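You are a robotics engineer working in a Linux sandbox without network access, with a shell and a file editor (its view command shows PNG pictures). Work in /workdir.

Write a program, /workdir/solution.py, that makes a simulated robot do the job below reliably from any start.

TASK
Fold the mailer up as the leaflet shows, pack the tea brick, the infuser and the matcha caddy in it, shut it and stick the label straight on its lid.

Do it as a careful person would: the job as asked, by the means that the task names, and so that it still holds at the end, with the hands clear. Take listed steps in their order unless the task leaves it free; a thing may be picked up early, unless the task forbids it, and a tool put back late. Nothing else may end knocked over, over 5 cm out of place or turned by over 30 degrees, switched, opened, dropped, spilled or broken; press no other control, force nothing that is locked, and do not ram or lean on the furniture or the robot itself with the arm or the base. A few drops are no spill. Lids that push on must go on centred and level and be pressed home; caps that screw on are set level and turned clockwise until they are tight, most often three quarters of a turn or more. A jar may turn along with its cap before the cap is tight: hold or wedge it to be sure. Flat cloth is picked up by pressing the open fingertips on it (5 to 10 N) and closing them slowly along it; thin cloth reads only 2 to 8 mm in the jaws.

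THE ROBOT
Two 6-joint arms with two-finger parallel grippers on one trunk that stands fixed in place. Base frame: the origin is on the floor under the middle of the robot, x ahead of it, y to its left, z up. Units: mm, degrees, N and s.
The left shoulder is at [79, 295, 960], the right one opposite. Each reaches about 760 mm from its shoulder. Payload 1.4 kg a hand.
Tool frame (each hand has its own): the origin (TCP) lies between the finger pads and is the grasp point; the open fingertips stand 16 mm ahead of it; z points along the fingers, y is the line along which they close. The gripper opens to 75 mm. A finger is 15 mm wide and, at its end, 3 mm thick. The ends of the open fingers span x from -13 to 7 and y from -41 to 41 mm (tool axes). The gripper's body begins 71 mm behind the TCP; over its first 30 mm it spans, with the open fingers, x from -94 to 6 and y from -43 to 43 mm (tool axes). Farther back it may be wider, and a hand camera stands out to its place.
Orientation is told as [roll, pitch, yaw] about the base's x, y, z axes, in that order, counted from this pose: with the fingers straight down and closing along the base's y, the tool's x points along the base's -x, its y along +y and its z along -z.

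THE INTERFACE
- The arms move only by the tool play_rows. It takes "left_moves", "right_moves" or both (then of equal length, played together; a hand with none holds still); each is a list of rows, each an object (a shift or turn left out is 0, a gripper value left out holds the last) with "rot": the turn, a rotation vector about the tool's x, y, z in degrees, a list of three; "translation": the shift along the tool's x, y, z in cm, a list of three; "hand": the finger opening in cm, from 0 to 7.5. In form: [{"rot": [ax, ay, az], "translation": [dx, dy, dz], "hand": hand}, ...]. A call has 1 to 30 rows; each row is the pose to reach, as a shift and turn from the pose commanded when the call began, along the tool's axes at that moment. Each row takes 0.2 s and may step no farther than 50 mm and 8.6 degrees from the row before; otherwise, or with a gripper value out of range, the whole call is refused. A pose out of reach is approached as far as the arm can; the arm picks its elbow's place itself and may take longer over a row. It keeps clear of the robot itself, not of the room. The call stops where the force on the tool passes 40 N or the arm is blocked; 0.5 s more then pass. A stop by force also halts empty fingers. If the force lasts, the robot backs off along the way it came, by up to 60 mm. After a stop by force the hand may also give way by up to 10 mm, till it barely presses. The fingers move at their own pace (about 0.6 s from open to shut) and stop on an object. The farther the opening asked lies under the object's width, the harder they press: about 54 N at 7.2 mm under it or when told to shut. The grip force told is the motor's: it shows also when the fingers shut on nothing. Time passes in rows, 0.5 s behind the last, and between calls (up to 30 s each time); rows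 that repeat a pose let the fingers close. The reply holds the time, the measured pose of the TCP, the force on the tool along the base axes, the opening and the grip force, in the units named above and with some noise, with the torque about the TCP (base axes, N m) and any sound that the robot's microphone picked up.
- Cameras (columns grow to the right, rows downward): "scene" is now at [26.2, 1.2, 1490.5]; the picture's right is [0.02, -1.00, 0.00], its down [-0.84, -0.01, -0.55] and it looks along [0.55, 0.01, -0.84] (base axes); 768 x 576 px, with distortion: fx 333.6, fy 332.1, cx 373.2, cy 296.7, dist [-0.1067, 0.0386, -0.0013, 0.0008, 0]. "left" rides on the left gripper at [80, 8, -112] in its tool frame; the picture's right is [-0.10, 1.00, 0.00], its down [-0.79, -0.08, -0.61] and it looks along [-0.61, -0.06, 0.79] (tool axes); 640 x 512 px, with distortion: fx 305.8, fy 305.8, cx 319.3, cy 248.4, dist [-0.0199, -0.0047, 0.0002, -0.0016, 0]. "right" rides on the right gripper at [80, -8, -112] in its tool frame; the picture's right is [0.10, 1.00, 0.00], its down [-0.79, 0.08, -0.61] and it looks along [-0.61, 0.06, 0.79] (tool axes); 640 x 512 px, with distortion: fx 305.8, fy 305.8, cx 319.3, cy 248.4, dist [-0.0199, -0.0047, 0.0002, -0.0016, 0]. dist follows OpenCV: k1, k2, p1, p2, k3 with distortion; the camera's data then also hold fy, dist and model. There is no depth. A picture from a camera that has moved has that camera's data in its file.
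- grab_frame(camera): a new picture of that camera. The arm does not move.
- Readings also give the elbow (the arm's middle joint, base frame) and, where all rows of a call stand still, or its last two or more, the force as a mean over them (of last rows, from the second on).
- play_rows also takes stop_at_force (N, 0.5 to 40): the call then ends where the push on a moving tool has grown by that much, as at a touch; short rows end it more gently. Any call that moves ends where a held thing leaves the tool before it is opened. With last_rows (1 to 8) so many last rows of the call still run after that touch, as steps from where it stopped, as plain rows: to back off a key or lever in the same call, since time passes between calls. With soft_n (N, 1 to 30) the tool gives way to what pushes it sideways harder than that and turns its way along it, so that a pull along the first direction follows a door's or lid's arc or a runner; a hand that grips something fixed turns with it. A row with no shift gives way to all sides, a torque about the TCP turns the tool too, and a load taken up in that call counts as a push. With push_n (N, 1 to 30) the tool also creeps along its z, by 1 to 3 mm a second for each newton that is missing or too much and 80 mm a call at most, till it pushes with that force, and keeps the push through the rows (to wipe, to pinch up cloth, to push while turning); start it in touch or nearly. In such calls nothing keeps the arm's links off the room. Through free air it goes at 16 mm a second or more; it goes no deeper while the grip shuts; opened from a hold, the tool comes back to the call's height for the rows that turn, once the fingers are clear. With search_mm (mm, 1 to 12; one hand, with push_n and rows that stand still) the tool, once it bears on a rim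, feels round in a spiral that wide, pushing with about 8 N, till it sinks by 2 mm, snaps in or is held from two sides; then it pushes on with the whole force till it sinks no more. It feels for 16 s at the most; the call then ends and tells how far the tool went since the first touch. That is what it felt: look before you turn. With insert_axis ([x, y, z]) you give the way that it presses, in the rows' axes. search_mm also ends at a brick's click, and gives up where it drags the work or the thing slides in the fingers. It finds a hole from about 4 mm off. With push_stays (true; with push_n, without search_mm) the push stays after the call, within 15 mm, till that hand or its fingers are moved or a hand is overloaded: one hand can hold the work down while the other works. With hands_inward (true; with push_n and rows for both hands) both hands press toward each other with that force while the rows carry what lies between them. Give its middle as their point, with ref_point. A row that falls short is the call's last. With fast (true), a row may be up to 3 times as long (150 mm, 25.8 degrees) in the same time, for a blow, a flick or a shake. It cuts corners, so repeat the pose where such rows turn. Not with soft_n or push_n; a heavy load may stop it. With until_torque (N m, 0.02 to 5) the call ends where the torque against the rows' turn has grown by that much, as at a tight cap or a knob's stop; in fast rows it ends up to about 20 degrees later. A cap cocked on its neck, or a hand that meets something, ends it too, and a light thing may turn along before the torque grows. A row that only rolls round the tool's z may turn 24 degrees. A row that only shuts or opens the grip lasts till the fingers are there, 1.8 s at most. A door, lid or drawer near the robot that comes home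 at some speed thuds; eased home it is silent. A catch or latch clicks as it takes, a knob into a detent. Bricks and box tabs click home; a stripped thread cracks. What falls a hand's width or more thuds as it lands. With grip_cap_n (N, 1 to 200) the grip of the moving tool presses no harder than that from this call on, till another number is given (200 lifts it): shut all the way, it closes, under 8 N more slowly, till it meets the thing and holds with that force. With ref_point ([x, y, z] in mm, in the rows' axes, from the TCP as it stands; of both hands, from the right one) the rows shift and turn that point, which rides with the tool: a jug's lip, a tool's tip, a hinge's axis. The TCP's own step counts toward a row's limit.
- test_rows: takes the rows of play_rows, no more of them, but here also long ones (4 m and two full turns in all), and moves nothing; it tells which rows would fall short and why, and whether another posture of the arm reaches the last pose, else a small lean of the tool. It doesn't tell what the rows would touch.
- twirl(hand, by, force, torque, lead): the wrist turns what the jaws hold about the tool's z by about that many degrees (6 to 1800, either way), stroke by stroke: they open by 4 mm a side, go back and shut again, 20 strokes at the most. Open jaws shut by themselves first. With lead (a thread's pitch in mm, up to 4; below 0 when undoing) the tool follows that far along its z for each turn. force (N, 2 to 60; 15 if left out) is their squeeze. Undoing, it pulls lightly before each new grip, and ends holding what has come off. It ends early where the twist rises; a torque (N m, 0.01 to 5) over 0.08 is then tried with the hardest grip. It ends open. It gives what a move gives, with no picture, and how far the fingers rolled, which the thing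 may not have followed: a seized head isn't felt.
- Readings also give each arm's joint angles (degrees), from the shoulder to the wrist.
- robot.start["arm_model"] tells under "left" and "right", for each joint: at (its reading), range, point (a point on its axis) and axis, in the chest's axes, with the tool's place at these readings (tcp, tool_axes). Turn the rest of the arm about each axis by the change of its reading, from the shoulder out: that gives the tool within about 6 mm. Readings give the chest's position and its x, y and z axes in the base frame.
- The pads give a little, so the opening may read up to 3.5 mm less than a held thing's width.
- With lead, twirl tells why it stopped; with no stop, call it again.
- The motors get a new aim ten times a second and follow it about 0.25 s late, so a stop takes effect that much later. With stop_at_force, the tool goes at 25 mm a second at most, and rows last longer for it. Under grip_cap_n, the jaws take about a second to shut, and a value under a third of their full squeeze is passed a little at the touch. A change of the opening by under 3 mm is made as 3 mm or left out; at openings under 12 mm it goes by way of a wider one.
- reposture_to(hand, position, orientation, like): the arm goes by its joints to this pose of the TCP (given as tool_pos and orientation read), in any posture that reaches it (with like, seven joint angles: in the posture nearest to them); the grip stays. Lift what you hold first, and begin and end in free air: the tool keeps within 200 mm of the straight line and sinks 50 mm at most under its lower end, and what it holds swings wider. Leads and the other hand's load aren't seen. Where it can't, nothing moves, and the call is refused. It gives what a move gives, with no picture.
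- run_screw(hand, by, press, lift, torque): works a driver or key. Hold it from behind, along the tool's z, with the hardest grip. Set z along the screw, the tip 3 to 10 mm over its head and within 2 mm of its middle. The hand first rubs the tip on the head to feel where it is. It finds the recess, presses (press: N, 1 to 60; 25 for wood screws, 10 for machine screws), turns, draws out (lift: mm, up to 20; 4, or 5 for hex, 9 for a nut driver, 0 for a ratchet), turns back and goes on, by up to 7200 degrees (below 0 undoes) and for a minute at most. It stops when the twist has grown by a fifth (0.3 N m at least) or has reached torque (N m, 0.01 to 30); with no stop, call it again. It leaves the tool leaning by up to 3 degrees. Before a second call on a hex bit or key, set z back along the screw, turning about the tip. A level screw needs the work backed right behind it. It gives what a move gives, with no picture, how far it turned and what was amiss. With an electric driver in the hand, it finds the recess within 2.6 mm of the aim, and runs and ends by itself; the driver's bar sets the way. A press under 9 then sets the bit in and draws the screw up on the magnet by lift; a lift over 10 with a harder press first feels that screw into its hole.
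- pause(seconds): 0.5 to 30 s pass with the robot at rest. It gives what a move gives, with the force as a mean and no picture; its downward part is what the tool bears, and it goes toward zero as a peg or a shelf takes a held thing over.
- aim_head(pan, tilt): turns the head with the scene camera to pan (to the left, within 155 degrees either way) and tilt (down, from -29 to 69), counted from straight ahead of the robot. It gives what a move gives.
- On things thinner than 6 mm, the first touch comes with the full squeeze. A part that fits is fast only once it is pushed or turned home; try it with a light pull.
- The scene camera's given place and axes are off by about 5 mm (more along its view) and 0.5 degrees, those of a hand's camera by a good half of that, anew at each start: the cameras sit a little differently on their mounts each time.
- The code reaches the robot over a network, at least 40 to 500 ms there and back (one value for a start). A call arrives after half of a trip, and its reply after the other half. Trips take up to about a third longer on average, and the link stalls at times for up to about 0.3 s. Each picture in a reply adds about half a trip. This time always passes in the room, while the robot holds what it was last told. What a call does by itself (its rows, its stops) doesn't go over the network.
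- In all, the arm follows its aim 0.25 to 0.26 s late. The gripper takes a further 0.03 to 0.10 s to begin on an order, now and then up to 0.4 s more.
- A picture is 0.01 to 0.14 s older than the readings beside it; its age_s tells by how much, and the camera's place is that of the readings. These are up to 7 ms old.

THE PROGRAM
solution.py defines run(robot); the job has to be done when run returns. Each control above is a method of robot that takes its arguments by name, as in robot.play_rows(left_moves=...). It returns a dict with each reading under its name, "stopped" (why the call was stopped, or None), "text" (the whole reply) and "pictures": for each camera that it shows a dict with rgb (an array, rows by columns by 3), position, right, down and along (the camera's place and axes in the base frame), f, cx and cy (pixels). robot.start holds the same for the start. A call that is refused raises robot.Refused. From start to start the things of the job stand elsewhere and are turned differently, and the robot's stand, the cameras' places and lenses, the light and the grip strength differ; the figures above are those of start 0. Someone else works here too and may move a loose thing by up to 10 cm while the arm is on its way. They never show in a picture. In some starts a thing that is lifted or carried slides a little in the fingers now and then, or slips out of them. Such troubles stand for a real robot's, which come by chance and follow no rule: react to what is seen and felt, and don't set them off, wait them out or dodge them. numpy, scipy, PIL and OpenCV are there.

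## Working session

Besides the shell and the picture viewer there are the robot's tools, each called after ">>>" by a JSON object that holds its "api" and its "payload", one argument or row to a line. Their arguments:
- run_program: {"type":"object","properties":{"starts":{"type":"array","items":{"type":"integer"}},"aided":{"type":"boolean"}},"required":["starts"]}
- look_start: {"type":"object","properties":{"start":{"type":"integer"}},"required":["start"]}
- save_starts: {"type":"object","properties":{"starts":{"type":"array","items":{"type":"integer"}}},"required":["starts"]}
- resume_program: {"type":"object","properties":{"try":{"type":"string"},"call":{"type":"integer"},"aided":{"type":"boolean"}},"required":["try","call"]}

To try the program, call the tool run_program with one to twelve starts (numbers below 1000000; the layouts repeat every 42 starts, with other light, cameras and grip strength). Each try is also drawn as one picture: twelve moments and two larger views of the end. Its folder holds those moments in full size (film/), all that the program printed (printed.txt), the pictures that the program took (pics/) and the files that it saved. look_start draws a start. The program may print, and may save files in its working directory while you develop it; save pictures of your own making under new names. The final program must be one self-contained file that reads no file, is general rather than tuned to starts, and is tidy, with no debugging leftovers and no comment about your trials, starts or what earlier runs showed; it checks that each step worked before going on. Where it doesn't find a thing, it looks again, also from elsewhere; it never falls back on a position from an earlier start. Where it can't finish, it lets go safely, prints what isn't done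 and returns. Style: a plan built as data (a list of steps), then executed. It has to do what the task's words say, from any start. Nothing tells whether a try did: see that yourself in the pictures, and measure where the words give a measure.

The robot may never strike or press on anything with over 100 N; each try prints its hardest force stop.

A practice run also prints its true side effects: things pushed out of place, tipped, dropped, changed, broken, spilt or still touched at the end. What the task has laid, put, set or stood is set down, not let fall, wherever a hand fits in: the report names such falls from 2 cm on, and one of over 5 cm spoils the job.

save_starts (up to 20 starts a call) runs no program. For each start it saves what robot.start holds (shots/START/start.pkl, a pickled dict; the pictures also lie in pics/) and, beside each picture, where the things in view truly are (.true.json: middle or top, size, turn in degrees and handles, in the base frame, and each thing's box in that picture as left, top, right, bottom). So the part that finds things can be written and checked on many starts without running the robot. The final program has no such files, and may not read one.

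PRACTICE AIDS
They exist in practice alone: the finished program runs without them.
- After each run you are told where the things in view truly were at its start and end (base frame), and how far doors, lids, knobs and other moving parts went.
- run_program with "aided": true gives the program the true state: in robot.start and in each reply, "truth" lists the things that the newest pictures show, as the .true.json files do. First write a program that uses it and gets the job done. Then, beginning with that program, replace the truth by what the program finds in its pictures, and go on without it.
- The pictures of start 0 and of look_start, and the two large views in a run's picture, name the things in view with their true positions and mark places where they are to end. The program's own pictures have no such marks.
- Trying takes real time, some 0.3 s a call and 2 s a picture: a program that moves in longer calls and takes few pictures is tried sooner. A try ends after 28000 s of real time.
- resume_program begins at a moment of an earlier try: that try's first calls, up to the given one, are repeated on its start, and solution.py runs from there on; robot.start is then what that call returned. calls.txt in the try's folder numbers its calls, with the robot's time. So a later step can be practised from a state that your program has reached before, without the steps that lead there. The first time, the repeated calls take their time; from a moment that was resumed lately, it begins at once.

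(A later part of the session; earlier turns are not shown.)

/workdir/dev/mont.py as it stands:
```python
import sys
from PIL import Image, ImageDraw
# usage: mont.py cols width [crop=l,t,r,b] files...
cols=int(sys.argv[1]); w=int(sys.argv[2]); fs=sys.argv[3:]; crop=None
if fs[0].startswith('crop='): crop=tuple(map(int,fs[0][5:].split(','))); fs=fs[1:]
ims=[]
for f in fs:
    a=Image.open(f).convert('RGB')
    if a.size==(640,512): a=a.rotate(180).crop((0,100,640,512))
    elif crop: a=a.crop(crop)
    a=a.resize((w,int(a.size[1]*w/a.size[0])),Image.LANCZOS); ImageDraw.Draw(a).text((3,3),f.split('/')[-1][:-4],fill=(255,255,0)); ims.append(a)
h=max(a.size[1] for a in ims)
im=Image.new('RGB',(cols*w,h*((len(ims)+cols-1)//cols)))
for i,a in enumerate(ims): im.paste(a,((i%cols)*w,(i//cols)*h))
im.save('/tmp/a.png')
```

View /tmp/a.png

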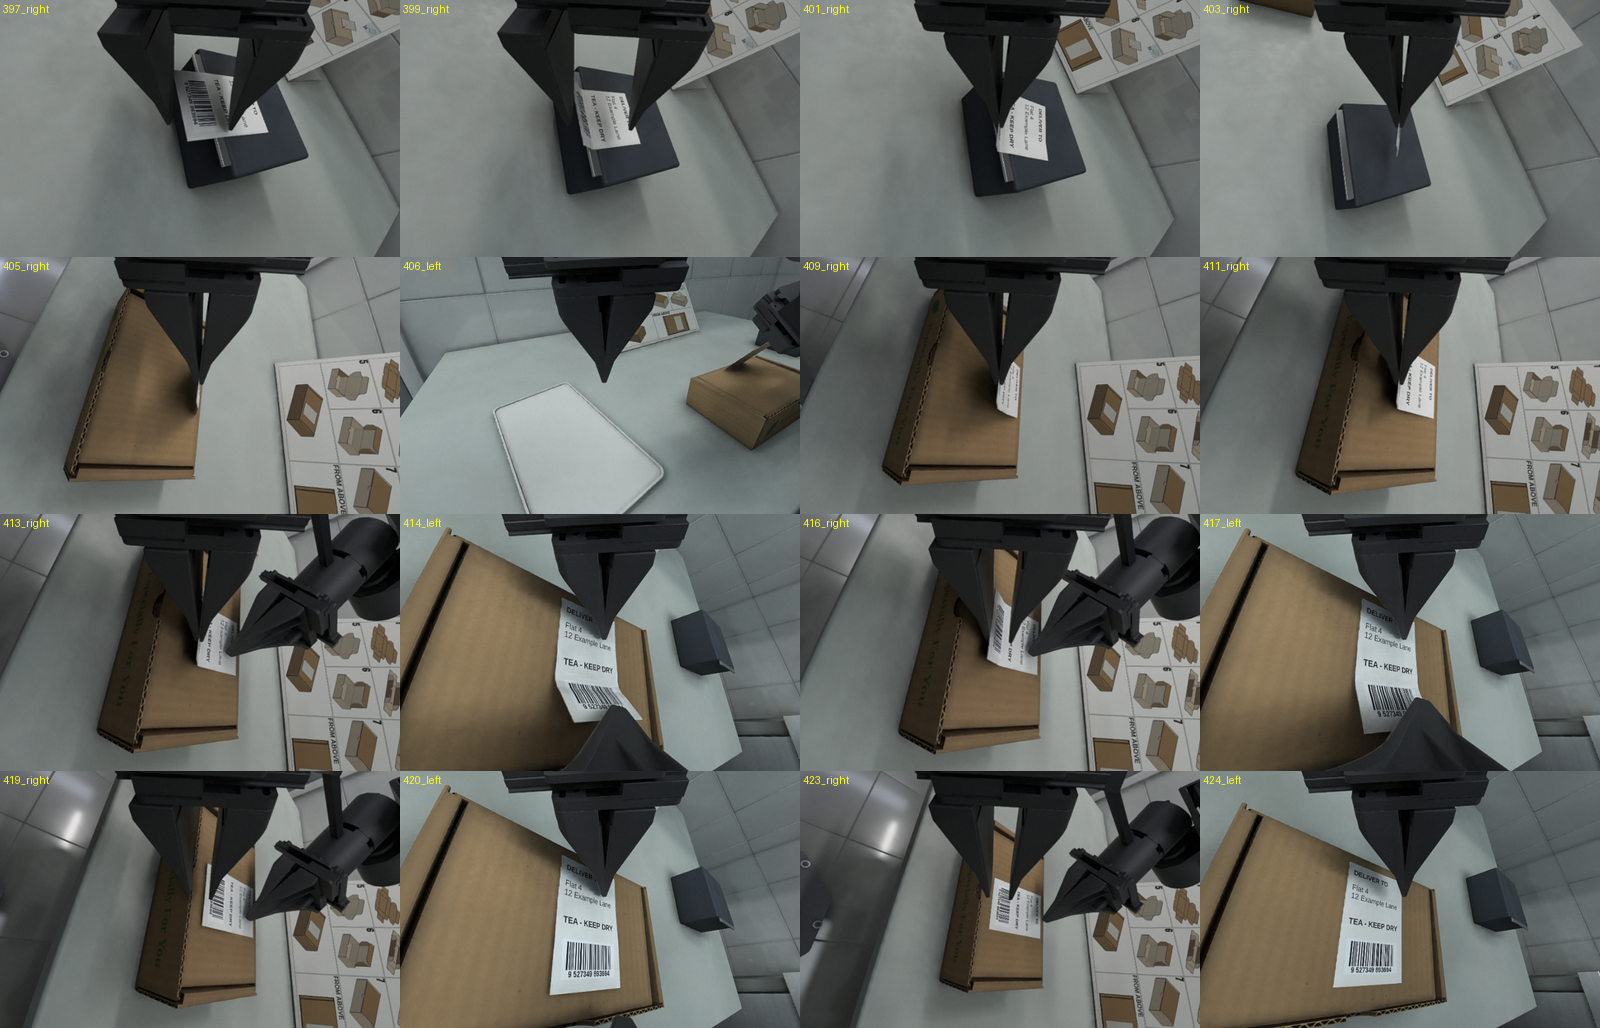

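```bash
cd /workdir && for r in 026 027 028 030 031 038 050 053 054 056 057 061; do echo "=== $r"; sed -n '/^def go/,$p' runs/${r}_start1/solution.py | cut -c1-260; done; cat runs/028_start1/log.txt runs/031_start1/log.txt | cut -c1-200; grep -v steer runs/038_start1/log.txt | head -14;  head -8 runs/050_start1/log.txt
```

```text
=== 026
=== 027
=== 028
def go(j):
    j.locate()
    j.drag(frame((415,-33,TABLE),turn(Z*22)))
    j.prise('left',(-110,30),(-1,0),lean(0,20,90)); j.locate(); keep(j,'prised')
    j.raise_back(); j.locate(); keep(j,'back')
=== 030
def go(j):
    j.raise_back(); j.locate(); keep(j,'back')
=== 031
def go(j):
    j.lift_lid(); j.locate(); keep(j,'lid')
    j.crease_back(); j.locate(); j.peek(); keep(j,'back')
=== 038
def go(j):
    j.crease_front(); j.locate(); keep(j,'front')
    if j.folds['front']<70: return
    j.crease_back(); j.locate(); keep(j,'back')
    if j.folds['lid']>8: return
    j.crease_ears('left'); j.locate(); j.peek(); keep(j,'ears')
=== 050
def go(j):
    j.crease_back(); j.locate(); keep(j,'back')
    j.side('left',spot(420,-28,10)); j.locate(); keep(j,'left')
    if 'click' not in j.rig.heard: return
    j.side('right',spot(420,50,-10)); j.locate(); keep(j,'right'); j.peek()
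=== 053
def go(j):
    j.side('left',spot(400,-35,2)); j.locate(); keep(j,'left')
    j.side('right',spot(400,60,-2)); j.locate(); keep(j,'right'); j.peek()
=== 054
def go(j):
    j.clamp('left'); j.carry_to('left',spot(400,25,0))
    j.crease_flap('right','left wing',(183,113),33,-28,112)
    j.unclamp('left'); j.locate()
    j.clamp('right'); j.sight()
    j.crease_flap('left','left wing',(183,113),33,-28,112); j.sight()
    j.crease_flap('left','tuck',(242,50),42,-45,108)
    j.unclamp('right'); j.locate(); keep(j,'flaps'); j.peek()
=== 056
def goods(j):
    I=inverse(j.rig.robot.box()); print([(carry(I,t['centre']).round(),t['yaw'],t['tilt']) for t in map(j.rig.robot.all.get,GOODS)])
VIEWS=[(0,10,0,-40,0,110),(5,30,20,-20,30,70),(30,25,-20,-10,0,60),(45,0,10,-10,60,110),(60,40,0,10,0,70),(85,20,25,40,40,90),(90,5,-15,30,90,120),(110,30,-10,50,20,60)]
def calibrate(g,B,h):
    s=SIDE[h]; H=g.hands[h]; S=[];P=[];lag=[]
    for k,(hd,pi,ro,u,v,z) in enumerate(VIEWS):
        pose=frame(B[:3,3]+vec(u,s*v,z),attitude(-s*hd,pi,s*ro))
        if joint_room(h,pose)<5: print('skip',k); continue
        g.move({h:([At(frame(60*Z)@pose)] if k==0 else [])+[At(pose),At()]},speed=200)
        p=g.look(h); P.append(p); c=camera_from_blank(p,B)
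        lag.append((H.way.copy(),arm_angles(h,H.command)-H.angles))
        if c is not None:
            S.append((H.angles,c)); e=gap(c,H.camera); m=H.calibrate(S,p,fingertip_pixels(P))
    print(H.error,m)
    return S
def go(j):
    g=j.rig
    for h in HANDS: g.swing(h,j.hands[h].goal)
    j.clamp('left'); j.carry_to('left',spot(400,25,0))
    j.lean_lid('right'); j.unclamp('left'); j.locate(); keep(j)
    for n in GOODS:
        j.pack(n); j.locate(); goods(j)
    for h in HANDS: g.swing(h,j.hands[h].goal)
    keep(j,'packed'); j.peek()
=== 057
def goods(j):
    I=inverse(j.rig.robot.box()); print([(carry(I,t['centre']).round(),t['yaw'],t['tilt']) for t in map(j.rig.robot.all.get,GOODS)])
VIEWS=[(0,10,0,-40,0,110),(5,30,20,-20,30,70),(30,25,-20,-10,0,60),(45,0,10,-10,60,110),(60,40,0,10,0,70),(85,20,25,40,40,90),(90,5,-15,30,90,120),(110,30,-10,50,20,60)]
def calibrate(g,B,h):
    s=SIDE[h]; H=g.hands[h]; S=[];P=[];lag=[]
    for k,(hd,pi,ro,u,v,z) in enumerate(VIEWS):
        pose=frame(B[:3,3]+vec(u,s*v,z),attitude(-s*hd,pi,s*ro))
        if joint_room(h,pose)<5: print('skip',k); continue
        g.move({h:([At(frame(60*Z)@pose)] if k==0 else [])+[At(pose),At()]},speed=200)
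        p=g.look(h); P.append(p); c=camera_from_blank(p,B)
        lag.append((H.way.copy(),arm_angles(h,H.command)-H.angles))
        if c is not None:
            S.append((H.angles,c)); e=gap(c,H.camera); m=H.calibrate(S,p,fingertip_pixels(P))
    print(H.error,m)
    return S
def go(j):
    g=j.rig
    j.clamp('left',33)
    j.crease_flap('right','left wing',(183,113),33,-28,112)
    j.unclamp('left'); j.locate()
    j.clamp('right',33); j.sight()
    j.crease_flap('left','left wing',(183,113),33,-28,112); j.sight()
    j.crease_flap('left','tuck',(242,50),42,-45,108)
    j.unclamp('right'); j.locate()
    for h in HANDS: g.swing(h,j.hands[h].goal)
    keep(j,'flaps')
    j.wings_in(); j.locate(); keep(j,'wings')
    j.tuck_in('left'); j.locate(); keep(j,'shut'); j.peek()
=== 061
def goods(j):
    I=inverse(j.rig.robot.box()); print([(carry(I,t['centre']).round(),t['yaw'],t['tilt']) for t in map(j.rig.robot.all.get,GOODS)])
VIEWS=[(0,10,0,-40,0,110),(5,30,20,-20,30,70),(30,25,-20,-10,0,60),(45,0,10,-10,60,110),(60,40,0,10,0,70),(85,20,25,40,40,90),(90,5,-15,30,90,120),(110,30,-10,50,20,60)]
def calibrate(g,B,h):
    s=SIDE[h]; H=g.hands[h]; S=[];P=[];lag=[]
    for k,(hd,pi,ro,u,v,z) in enumerate(VIEWS):
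        pose=frame(B[:3,3]+vec(u,s*v,z),attitude(-s*hd,pi,s*ro))
        if joint_room(h,pose)<5: print('skip',k); continue
        g.move({h:([At(frame(60*Z)@pose)] if k==0 else [])+[At(pose),At()]},speed=200)
        p=g.look(h); P.append(p); c=camera_from_blank(p,B)
        lag.append((H.way.copy(),arm_angles(h,H.command)-H.angles))
        if c is not None:
            S.append((H.angles,c)); e=gap(c,H.camera); m=H.calibrate(S,p,fingertip_pixels(P))
    print(H.error,m)
    return S
def go(j):
    j.wings_in(); j.locate(); keep(j,'wings')
    if j.folds['lid']>35:
        j.tuck_in('left'); j.locate(); keep(j,'shut'); j.peek()
33 locate  [392.0, -33.0, 741.0] 1.0 0 
37 locate  [409.0, -30.0, 742.0] 18.0 0 
    l[-82 32 -1]d[-4 4 -3]F[-1 -1 18]g75.0 r[-121 -274 154]d[-3 -4 4]F[ 3 -0 -0]g0.0
38 down  [409.0, -30.0, 742.0] 18.0 0 ?
    l[-85 36 -5]d[-7 8 -8]F[ 1 -4 26]g75.0 r[-121 -274 154]d[-3 -4 4]F[ 2 -1 0]g0.0
39 pressed  [409.0, -30.0, 742.0] 18.0 0 ?
    l[-83 38 -5]d[-8 9 -9]F[-6 -1 24]g67.3 r[-121 -274 154]d[-3 -4 4]F[2 0 0]g0.0
40 pinched  [409.0, -30.0, 742.0] 18.0 0 ?
    l[-70 32 16]d[-7 4 -5]F[-6 -1 28]g59.8 r[-121 -274 154]d[-3 -4 4]F[ 3 -0 0]g0.0
44 prise f=46 [406.0, -31.0, 741.0] 18.0 0 
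48 locate f=46? [409.0, -29.0, 742.0] 18.0 0 
SAVED 48 prised t=80 real=65
    l[ 72 323 150]d[-2 1 0]F[3 0 0]g74.6 r[-90 -49  4]d[-4 -0 0]F[-2 -2 17]g0.0
52 seesaw f=11 [410.0, -27.0, 752.0] 18.0 11 
    l[164 98 54]d[-0 2 3]F[-2 2 2]g2.0 r[-90 -49  4]d[-3 -0 0]F[-2 -2 17]g0.0
56 pinch f=10 lw=26 [410.0, -27.0, 751.0] 18.0 10 
   NOTE 59 ["right hand out of reach, approached as far as the arm can: row 9 (row 9: the arm would meet the robot's body; short by 19.0 mm and 3.0 degrees)"]
Traceback (most recent call last):
  File "solution.py", line 545, in move
    self.rig.move({name: [self.placed(name, at) for at in some] for name, some in paths.items()}, **options)
    ~~~~~~~~~~~~~^^^^^^^^^^^^^^^^^^^^^^^^^^^^^^^^^^^^^^^^^^^^^^^^^^^^^^^^^^^^^^^^^^^^^^^^^^^^^^^^^^^^^^^^^^^
  File "solution.py", line 469, in move
    self.play({name: some[first:first + 30] for name, some in rows.items()}, options)
    ~~~~~~~~~^^^^^^^^^^^^^^^^^^^^^^^^^^^^^^^^^^^^^^^^^^^^^^^^^^^^^^^^^^^^^^^^^^^^^^^^
  File "solution.py", line 499, in play
    raise Trouble(self.reply["stopped"] or [l for l in self.reply["text"].split("\n") if "out of reach" in l][0])
<run_path>.Trouble: right hand out of reach, approached as far as the arm can: row 9 (row 9: the arm would meet the robot's body; short by 19.0 mm and 3.0 degrees)

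    l[166 100 53]d[-0 2 1]F[-5 2 2]g2.0 r[-92 -48  3]d[-4 0 -1]F[-1 -0 14]g0.0
53 pinch f=9 lw=25 [410.0, -28.0, 751.0] 18.0 9 
    l[167 100 50]d[ 1 2 -2]F[-5 1 0]g2.0 r[-42 -53  3]d[-7 -0 -1]F[-2 0 21]g0.0
57 held f=15 b=5 lw=26 ro=2 [411.0, -28.0, 747.0] 18.0 6 
    l[ 45 101 123]d[10 1 7]F[ 4 2 -4]g2.2 r[-40 -54  2]d[-5 -0 -2]F[-2 -1 21]g0.0
61 up f=15 b=90 l=11 lw=5 ro=2 [415.0, -29.0, 744.0] 16.0 1 
65 locate f=15? b=90? l=11? lw=12 [415.0, -29.0, 741.0] 16.0 0 
SAVED 65 lid t=110 real=74
    l[134 76 111]d[-1 1 0]F[ 7 -3 -2]g0.0 r[ -9 -139  2]d[-1 -1 -2]F[ 2 -0 20]g0.0
71 (55, 57, 1, 75) f=15? b=55 l=2 lw=13 ro=2 [415.0, -29.0, 745.0] 16.0 2 
    l[ 58 57 133]d[-4 2 -2]F[ 6 -1 -0]g0.0 r[ -9 -139  2]d[-1 -1 -2]F[ 1 -1 20]g0.0
75 (88, 55, 1.5) f=15? b=55? l=5 lw=12 rbe=-2 ro=3 [415.0, -29.0, 746.0] 16.0 3 
    l[-10 57 119]d[-4 2 -0]F[ 5 -3 -1]g0.0 r[ -9 -139  2]d[-1 -1 -2]F[ 2 -1 21]g0.0
79 (118, 50, 1.5) f=15? b=118 l=6 lw=12 [415.0, -29.0, 742.0] 16.0 0 
    l[-48 56 89]d[-3 1 2]F[1 1 0]g0.0 r[ -9 -139  2]d[-1 -1 -2]F[ 1 -1 21]g0.0
83 (140, 42, 1.5) f=15? b=118? l=10 lw=12 rbe=-2 [415.0, -29.0, 742.0] 16.0 0 
    l[-63 53 50]d[ 6 -2 3]F[3 1 4]g0.0 r[ -9 -139  2]d[-1 -1 -2]F[ 0 -2 21]g0.0
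87 (160, 35, 2) f=15 b=118? l=33 lw=12 rbe=-6 [415.0, -29.0, 742.0] 16.0 0 
    l[-67 54 23]d[ 9 -1 4]F[2 4 8]g0.0 r[ -9 -139  2]d[-1 -1 -2]F[ 1 -1 20]g0.0
91 (172, 30, 4) f=9 b=118? l=49 lw=12 rbe=-11 [415.0, -29.0, 742.0] 16.0 0 
    l[-60 56 69]d[-0 1 1]F[ 2 -4 -2]g0.0 r[ -9 -139  2]d[-1 -1 -2]F[ 1 -0 20]g0.0
95 (150, 38, 0) f=15 b=118? l=33 lw=12 [415.0, -29.0, 742.0] 16.0 0 
    l[ 2 54 124]d[ 2 -1 2]F[-4 1 1]g0.0 r[ -9 -139  2]d[-1 -1 -2]F[ 1 -2 20]g0.0
99 (115, 50, 0) f=15? b=100 l=27 lw=12 [415.0, -29.0, 742.0] 16.0 0 
    l[ 82 76 133]d[ 1 1 -0]F[-6 2 -1]g0.0 r[ -9 -139  2]d[-1 -1 -2]F[ 2 -2 21]g0.0
103 (80, 55, 0, 75) f=15? b=100? l=24 lw=12 [415.0, -29.0, 742.0] 16.0 0 
107 locate f=15? b=100? l=24? lw=12 [415.0, -29.0, 742.0] 16.0 0 
    l[ 58 327 152]d[1 1 2]F[ 6 -2 1]g0.0 r[-115 -269 151]d[-1 0 1]F[ 4 -1 0]g0.0
110  f=15? b=100? l=24? lw=12 [415.0, -29.0, 742.0] 16.0 0 
SAVED 110 back t=142 real=151
    l[-96 33 15]d[ 1 -2 0]F[-1 3 1]g34.9 r[ 27 -33  1]d[-5 -3 -3]F[-1 0 22]g0.0
68 before f=15 b=40 (415, -29, 741, 16, 0)
      bear [ 12.6   4.5 -25.1] [-4.7 -5.4 13.9] 8.980924908570659
    l[-9 38 30]d[-1 2 -7]F[-6 -3 13]g34.7 r[ 25 -33 -1]d[-7 -3 -4]F[ 2 0 23]g0.0
93 borne f=147 b=40 lfe=-28 rfe=-28 (416, -29, 741, 15, 0)
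97 locate f=88 b=40 lw=12 rfe=-13 (416, -28, 741, 15, 0)
SAVED 97 front t=156 real=101
      bear [ -6.8  -1.8 -12.1] [ 5.8  2.  14. ] 12.537536224956686
    l[ 6 57 27]d[-22  2  2]F[ 1 2 12]g0.0 r[ -17 -164  2]d[-4 -2 -2]F[ 0 -2 22]g0.0
107 shut f=88 b=150 lbe=-34 lw=12 rfe=-13 rbe=-34 (414, -28, 741, 16, 0)
111 locate f=88 b=88 lw=12 rfe=-13 (414, -28, 742, 16, 0)
SAVED 111 back t=186 real=170
    l[ 48 129 13]d[-9 3 -4]F[ 5 -1 -5]g0.0 r[ -5 -58  2]d[-5 -2 -2]F[-2 -1 23]g0.0
115 (0, 36, (-10, 48, 10)) f=87 b=88 lbe=16 rfe=-13 rbe=-15 (414, -28, 741, 16, 0)
      bear [-10.3  -2.8 -19.3] [ 4.7  2.  14.1] 18.523222446231518
    l[-0 58 17]d[-29  3 -7]F[ 4 -1 12]g0.0 r[ -12 -140  2]d[-2 -1 -2]F[ 0 -1 21]g0.0
111 shut f=74 b=160 l=-6 lbe=-70 lw=9 rfe=-13 rbe=-70 (414, -28, 741, 16, 0)
115 locate f=72 b=95 lw=9 rfe=-13 (414, -28, 742, 16, 0)
SAVED 115 back t=190 real=75
   NOTE 116 ['the right forearm leant on something, up to 7 N']
119 sight f=89 b=93 lfe=-13 rfe=-13 rbe=-36 (423, -16, 742, 10, 0)
    l[39 52 26]d[ 5 -5 7]F[-2 3 1]g0.0 r[-57 -43 30]d[4 2 7]F[-0 1 18]g2.6
```

```bash
cd /workdir && python3 dev/mont.py 4 440 crop=84,90,684,440 shots/{0,2,3,4,5,6,7,8,9,10,11,12,13,14,15,16,17,18,19,1}/pics/000_scene.png
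```

```text
(no output)
```

View /tmp/a.png

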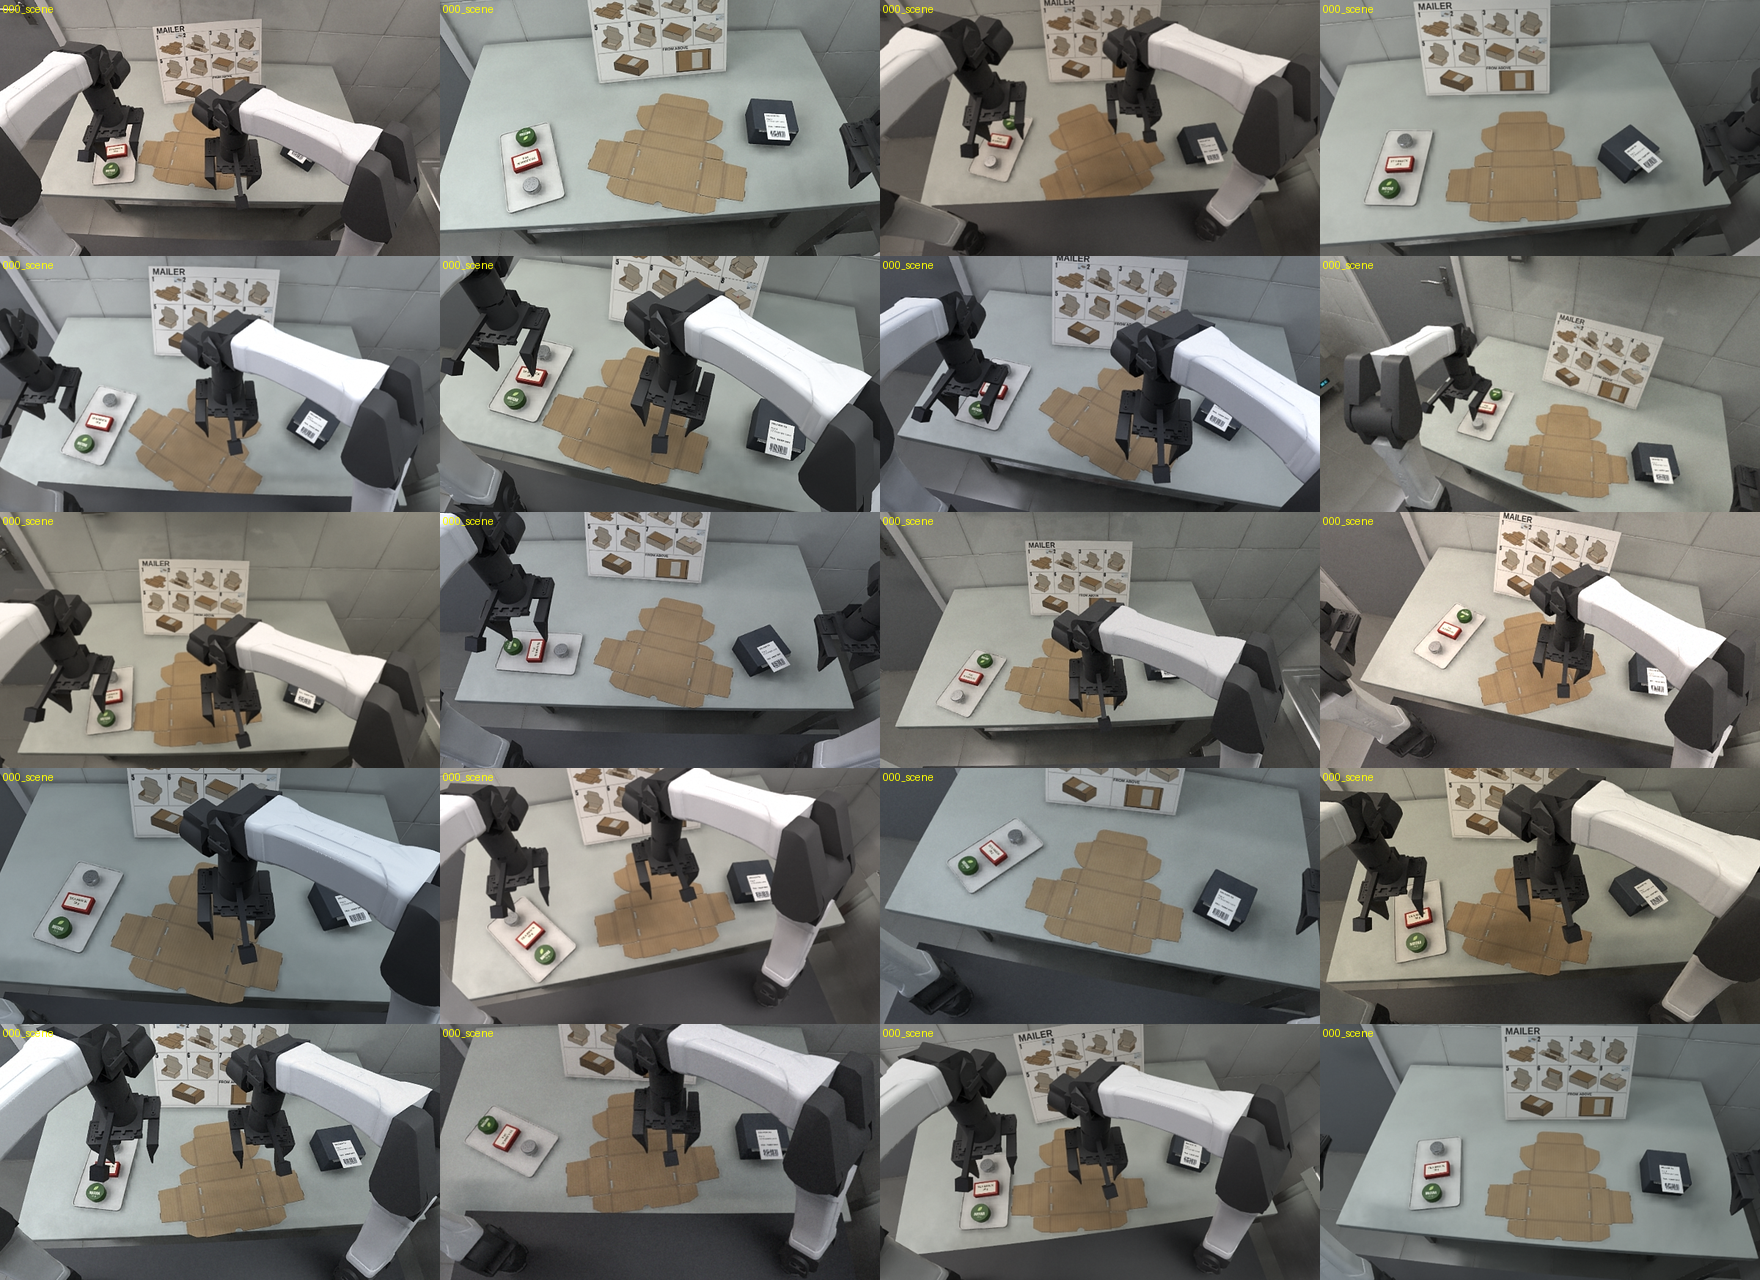

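```bash
cd /workdir; ls; wc -l src/* dev/*.py; cat src/aa_geom.py src/ab_card.py
```

```text
__pycache__
dev
pics
runs
shots
solution.py
src
start0
   132 src/aa_geom.py
    50 src/ab_card.py
   155 src/b_camera.py
    96 src/bb_fit.py
   209 src/c_rig.py
   358 src/e_job.py
     3 dev/all.py
   110 dev/base.py
    13 dev/cal.py
    25 dev/cam.py
    27 dev/data.py
    96 dev/dbg.py
    19 dev/e.py
    38 dev/fake.py
    49 dev/fit.py
    36 dev/kin.py
    19 dev/lay.py
    51 dev/lib0.py
    80 dev/model.py
    15 dev/mont.py
    34 dev/opt.py
    16 dev/room.py
     7 dev/s1.py
    29 dev/t1.py
    10 dev/t10.py
     4 dev/t11.py
    19 dev/t12.py
     9 dev/t13.py
    12 dev/t14.py
    10 dev/t15.py
    11 dev/t16.py
    45 dev/t17.py
    14 dev/t18.py
    27 dev/t19.py
     8 dev/t2.py
    35 dev/t20.py
    19 dev/t21.py
    13 dev/t22.py
    20 dev/t3.py
     9 dev/t4.py
    37 dev/t5.py
    48 dev/t6.py
    15 dev/t7.py
     7 dev/t8.py
    35 dev/t9.py
  2074 total
import contextlib
import copy
import functools
import re

import cv2
import numpy as np
from scipy import ndimage
from scipy.optimize import least_squares
from scipy.spatial import cKDTree
from scipy.spatial.transform import Rotation

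# ---------------------------------------------------------------- geometry

HANDS = ("left", "right")
SIDE = {"left": 1, "right": -1}
OTHER = {"left": "right", "right": "left"}
X, Y, Z = np.eye(3)
FINGERS_DOWN = np.diag([-1.0, 1.0, -1.0])
TIP = 16.0
TABLE = 740.0
CARD = 2.8


def vec(*values):
    return np.array(values, float)


def unit(v):
    v = np.asarray(v, float)
    return v / np.linalg.norm(v, axis=-1, keepdims=True)


def sin(degrees):
    return np.sin(np.radians(degrees))


def cos(degrees):
    return np.cos(np.radians(degrees))


def atan(y, x):
    return np.degrees(np.arctan2(y, x))


def turn(rotvec):
    """The matrix of a rotation vector given in degrees."""
    return cv2.Rodrigues(np.radians(np.asarray(rotvec, float)))[0]


def rotvec(matrix):
    return Rotation.from_matrix(matrix).as_rotvec(degrees=True)


def frame(position=(0, 0, 0), axes=None):
    pose = np.eye(4)
    pose[:3, 3] = position
    if axes is not None:
        pose[:3, :3] = axes
    return pose


def nudge(six):
    """The pose of a shift (mm) and a rotation vector (degrees)."""
    return frame(six[:3], turn(six[3:6]))


def inverse(pose):
    return frame(-pose[:3, :3].T @ pose[:3, 3], pose[:3, :3].T)


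def carry(pose, points):
    return np.asarray(points, float) @ pose[:3, :3].T + pose[:3, 3]


def gap(pose, other):
    """Shift and turn that lead from the other pose to this one."""
    return np.r_[pose[:3, 3] - other[:3, 3], rotvec(pose[:3, :3] @ other[:3, :3].T)]


# ---------------------------------------------------------------- the arms

UPPER_ARM, FOREARM, ELBOW_CRANK, WRIST_LINK = 264.0, 252.24, 13.76, 74.0
WRIST_TO_TIP = vec(44.0, 0.0, 166.3 + TIP)
JOINT_LOW = vec(-140, -88, 22, -88, -88, -118)
JOINT_HIGH = vec(140, 118, 175, 88, 88, 118)


def arm_chain(hand, q):
    """Fingertip pose and the places of shoulder, elbow and wrist joints at the angles q."""
    swing = turn(Z * q[0])
    pitch = q[1] + q[2] - 90 + q[3]
    shoulder = vec(60, 300 * SIDE[hand], 960) + 20 * swing[:, 0]
    elbow = shoulder + UPPER_ARM * swing @ vec(sin(q[1]), 0, cos(q[1]))
    lean = q[1] + q[2] - ELBOW_CRANK
    cuff = elbow + FOREARM * swing @ vec(sin(lean), 0, cos(lean))
    link = swing @ turn(Y * pitch)
    wrist = cuff + WRIST_LINK * link[:, 0]
    axes = link @ turn(Z * q[4]) @ turn(Y * 90) @ turn(Z * q[5])
    return frame(wrist + axes @ WRIST_TO_TIP, axes), [shoulder, elbow, cuff, wrist, wrist + 60 * link[:, 2]]


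def arm_levers(hand, q):
    """How the fingertips move with each joint, in metres per radian."""
    pose, (shoulder, elbow, cuff, wrist, motor) = arm_chain(hand, q)
    across = turn(Z * q[0])[:, 1]
    axes = [Z, across, across, across, unit(motor - wrist), pose[:3, 2]]
    pivots = [vec(60, 300 * SIDE[hand], 0), shoulder, elbow, cuff, wrist, wrist]
    return np.cross(axes, pose[:3, 3] - pivots).T / 1000


def arm_angles(hand, pose):
    """The joint angles that put the fingertips at the pose."""
    axes = pose[:3, :3]
    wrist = pose[:3, 3] - axes @ WRIST_TO_TIP - vec(60, 300 * SIDE[hand], 960)
    swing = atan(wrist[1], wrist[0])
    local = turn(-Z * swing) @ axes
    pitch = atan(-local[2, 2], local[0, 2])
    splay = atan(local[1, 2], np.hypot(local[0, 2], local[2, 2]))
    rest = (turn(Y * pitch) @ turn(Z * splay) @ turn(Y * 90)).T @ local
    out = np.hypot(wrist[0], wrist[1]) - 20 - WRIST_LINK * cos(pitch)
    up = wrist[2] + WRIST_LINK * sin(pitch)
    cosine = (out**2 + up**2 - UPPER_ARM**2 - FOREARM**2) / (2 * UPPER_ARM * FOREARM)
    bend = np.degrees(np.arccos(np.clip(cosine, -1, 1))) - 200 * max(cosine - 1, 0)
    lift = 90 - atan(up, out) - atan(FOREARM * sin(bend), UPPER_ARM + FOREARM * cos(bend))
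    elbow = bend + ELBOW_CRANK
    return vec(swing, lift, elbow, pitch - lift - elbow + 90, splay, atan(rest[1, 0], rest[0, 0]))


def joint_room(hand, pose):
    q = arm_angles(hand, pose)
    return min((q - JOINT_LOW).min(), (JOINT_HIGH - q).min())


# ---------------------------------------------------------------- the mailer
# Its frame: u toward the lid, v to the left, z up from the table, origin under the middle of the base.


def both_sides(half):
    return half + [(u, -v) for u, v in half[::-1] if v]


def panel_table():
    """name: (parent, a point on the crease, the way out from the crease, outline), all on the flat blank."""
    table = {
        "base": (None, None, None, both_sides([(-55.5, 93.3), (55.5, 93.3)])),
        "front": ("base", (-55.5, 0), (-1, 0),
                  both_sides([(-99.5, 0), (-101, 5.5), (-105, 9.3), (-110, 11), (-110, 90), (-55.5, 90)])),
        "back": ("base", (55.5, 0), (1, 0), both_sides([(55.5, 90), (110.4, 90)])),
        "lid": ("back", (110.4, 0), (1, 0), both_sides([(110.4, 82.6), (218, 82.6)])),
        "tuck": ("lid", (218, 0), (1, 0),
                 both_sides([(218, 77), (245, 77), (253.4, 75.3), (260.6, 70.6), (265.3, 63.4), (267, 55)]))}
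    for side, s in SIDE.items():
        ear = [(59, 90), (59, 136), (62.5, 140), (92.7, 140), (106.5, 116.5), (108, 90)]
        for name, parent, crease, outline in (
                ("front ear", "front", 90, [(-u, v) for u, v in ear[::-1]]),
                ("back ear", "back", 90, ear),
                ("outer", "base", 93.3, [(-56.7, 93.3), (-56.7, 148.3), (56.7, 148.3), (56.7, 93.3)]),
                ("top", side + " outer", 148.3, [(-53.3, 148.3), (-53, 155.1), (53, 155.1), (53.3, 148.3)]),
                ("inner", side + " top", 155.1, [(-53, 155.1), (-50.5, 207), (50.5, 207), (53, 155.1)]),
                ("wing", "lid", 82.6, [(113.3, 82.6), (115, 91), (120, 99.5), (126, 106.3), (133, 111.7),
                                       (145, 119.5), (158.5, 127), (195, 127), (210, 82.6)])):
            table[f"{side} {name}"] = (parent, (0, s * crease), (0, s), [(u, s * v) for u, v in outline[::s]])
    return table


PANELS = panel_table()


def crease_pose(name, angle):
    parent, crease, way, _ = PANELS[name]
    if parent is None:
        return np.eye(4)
    pivot = vec(*crease, CARD / 2)
    axes = turn(vec(way[1], -way[0], 0) * angle)
    return frame(pivot - axes @ pivot, axes)


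def panel_pose(name, folds):
    """Carries points of the flat blank to where the folds (name: degrees) put that panel."""
    parent = PANELS[name][0]
    return panel_pose(parent, folds) @ crease_pose(name, folds.get(name, 0)) if parent else np.eye(4)
```

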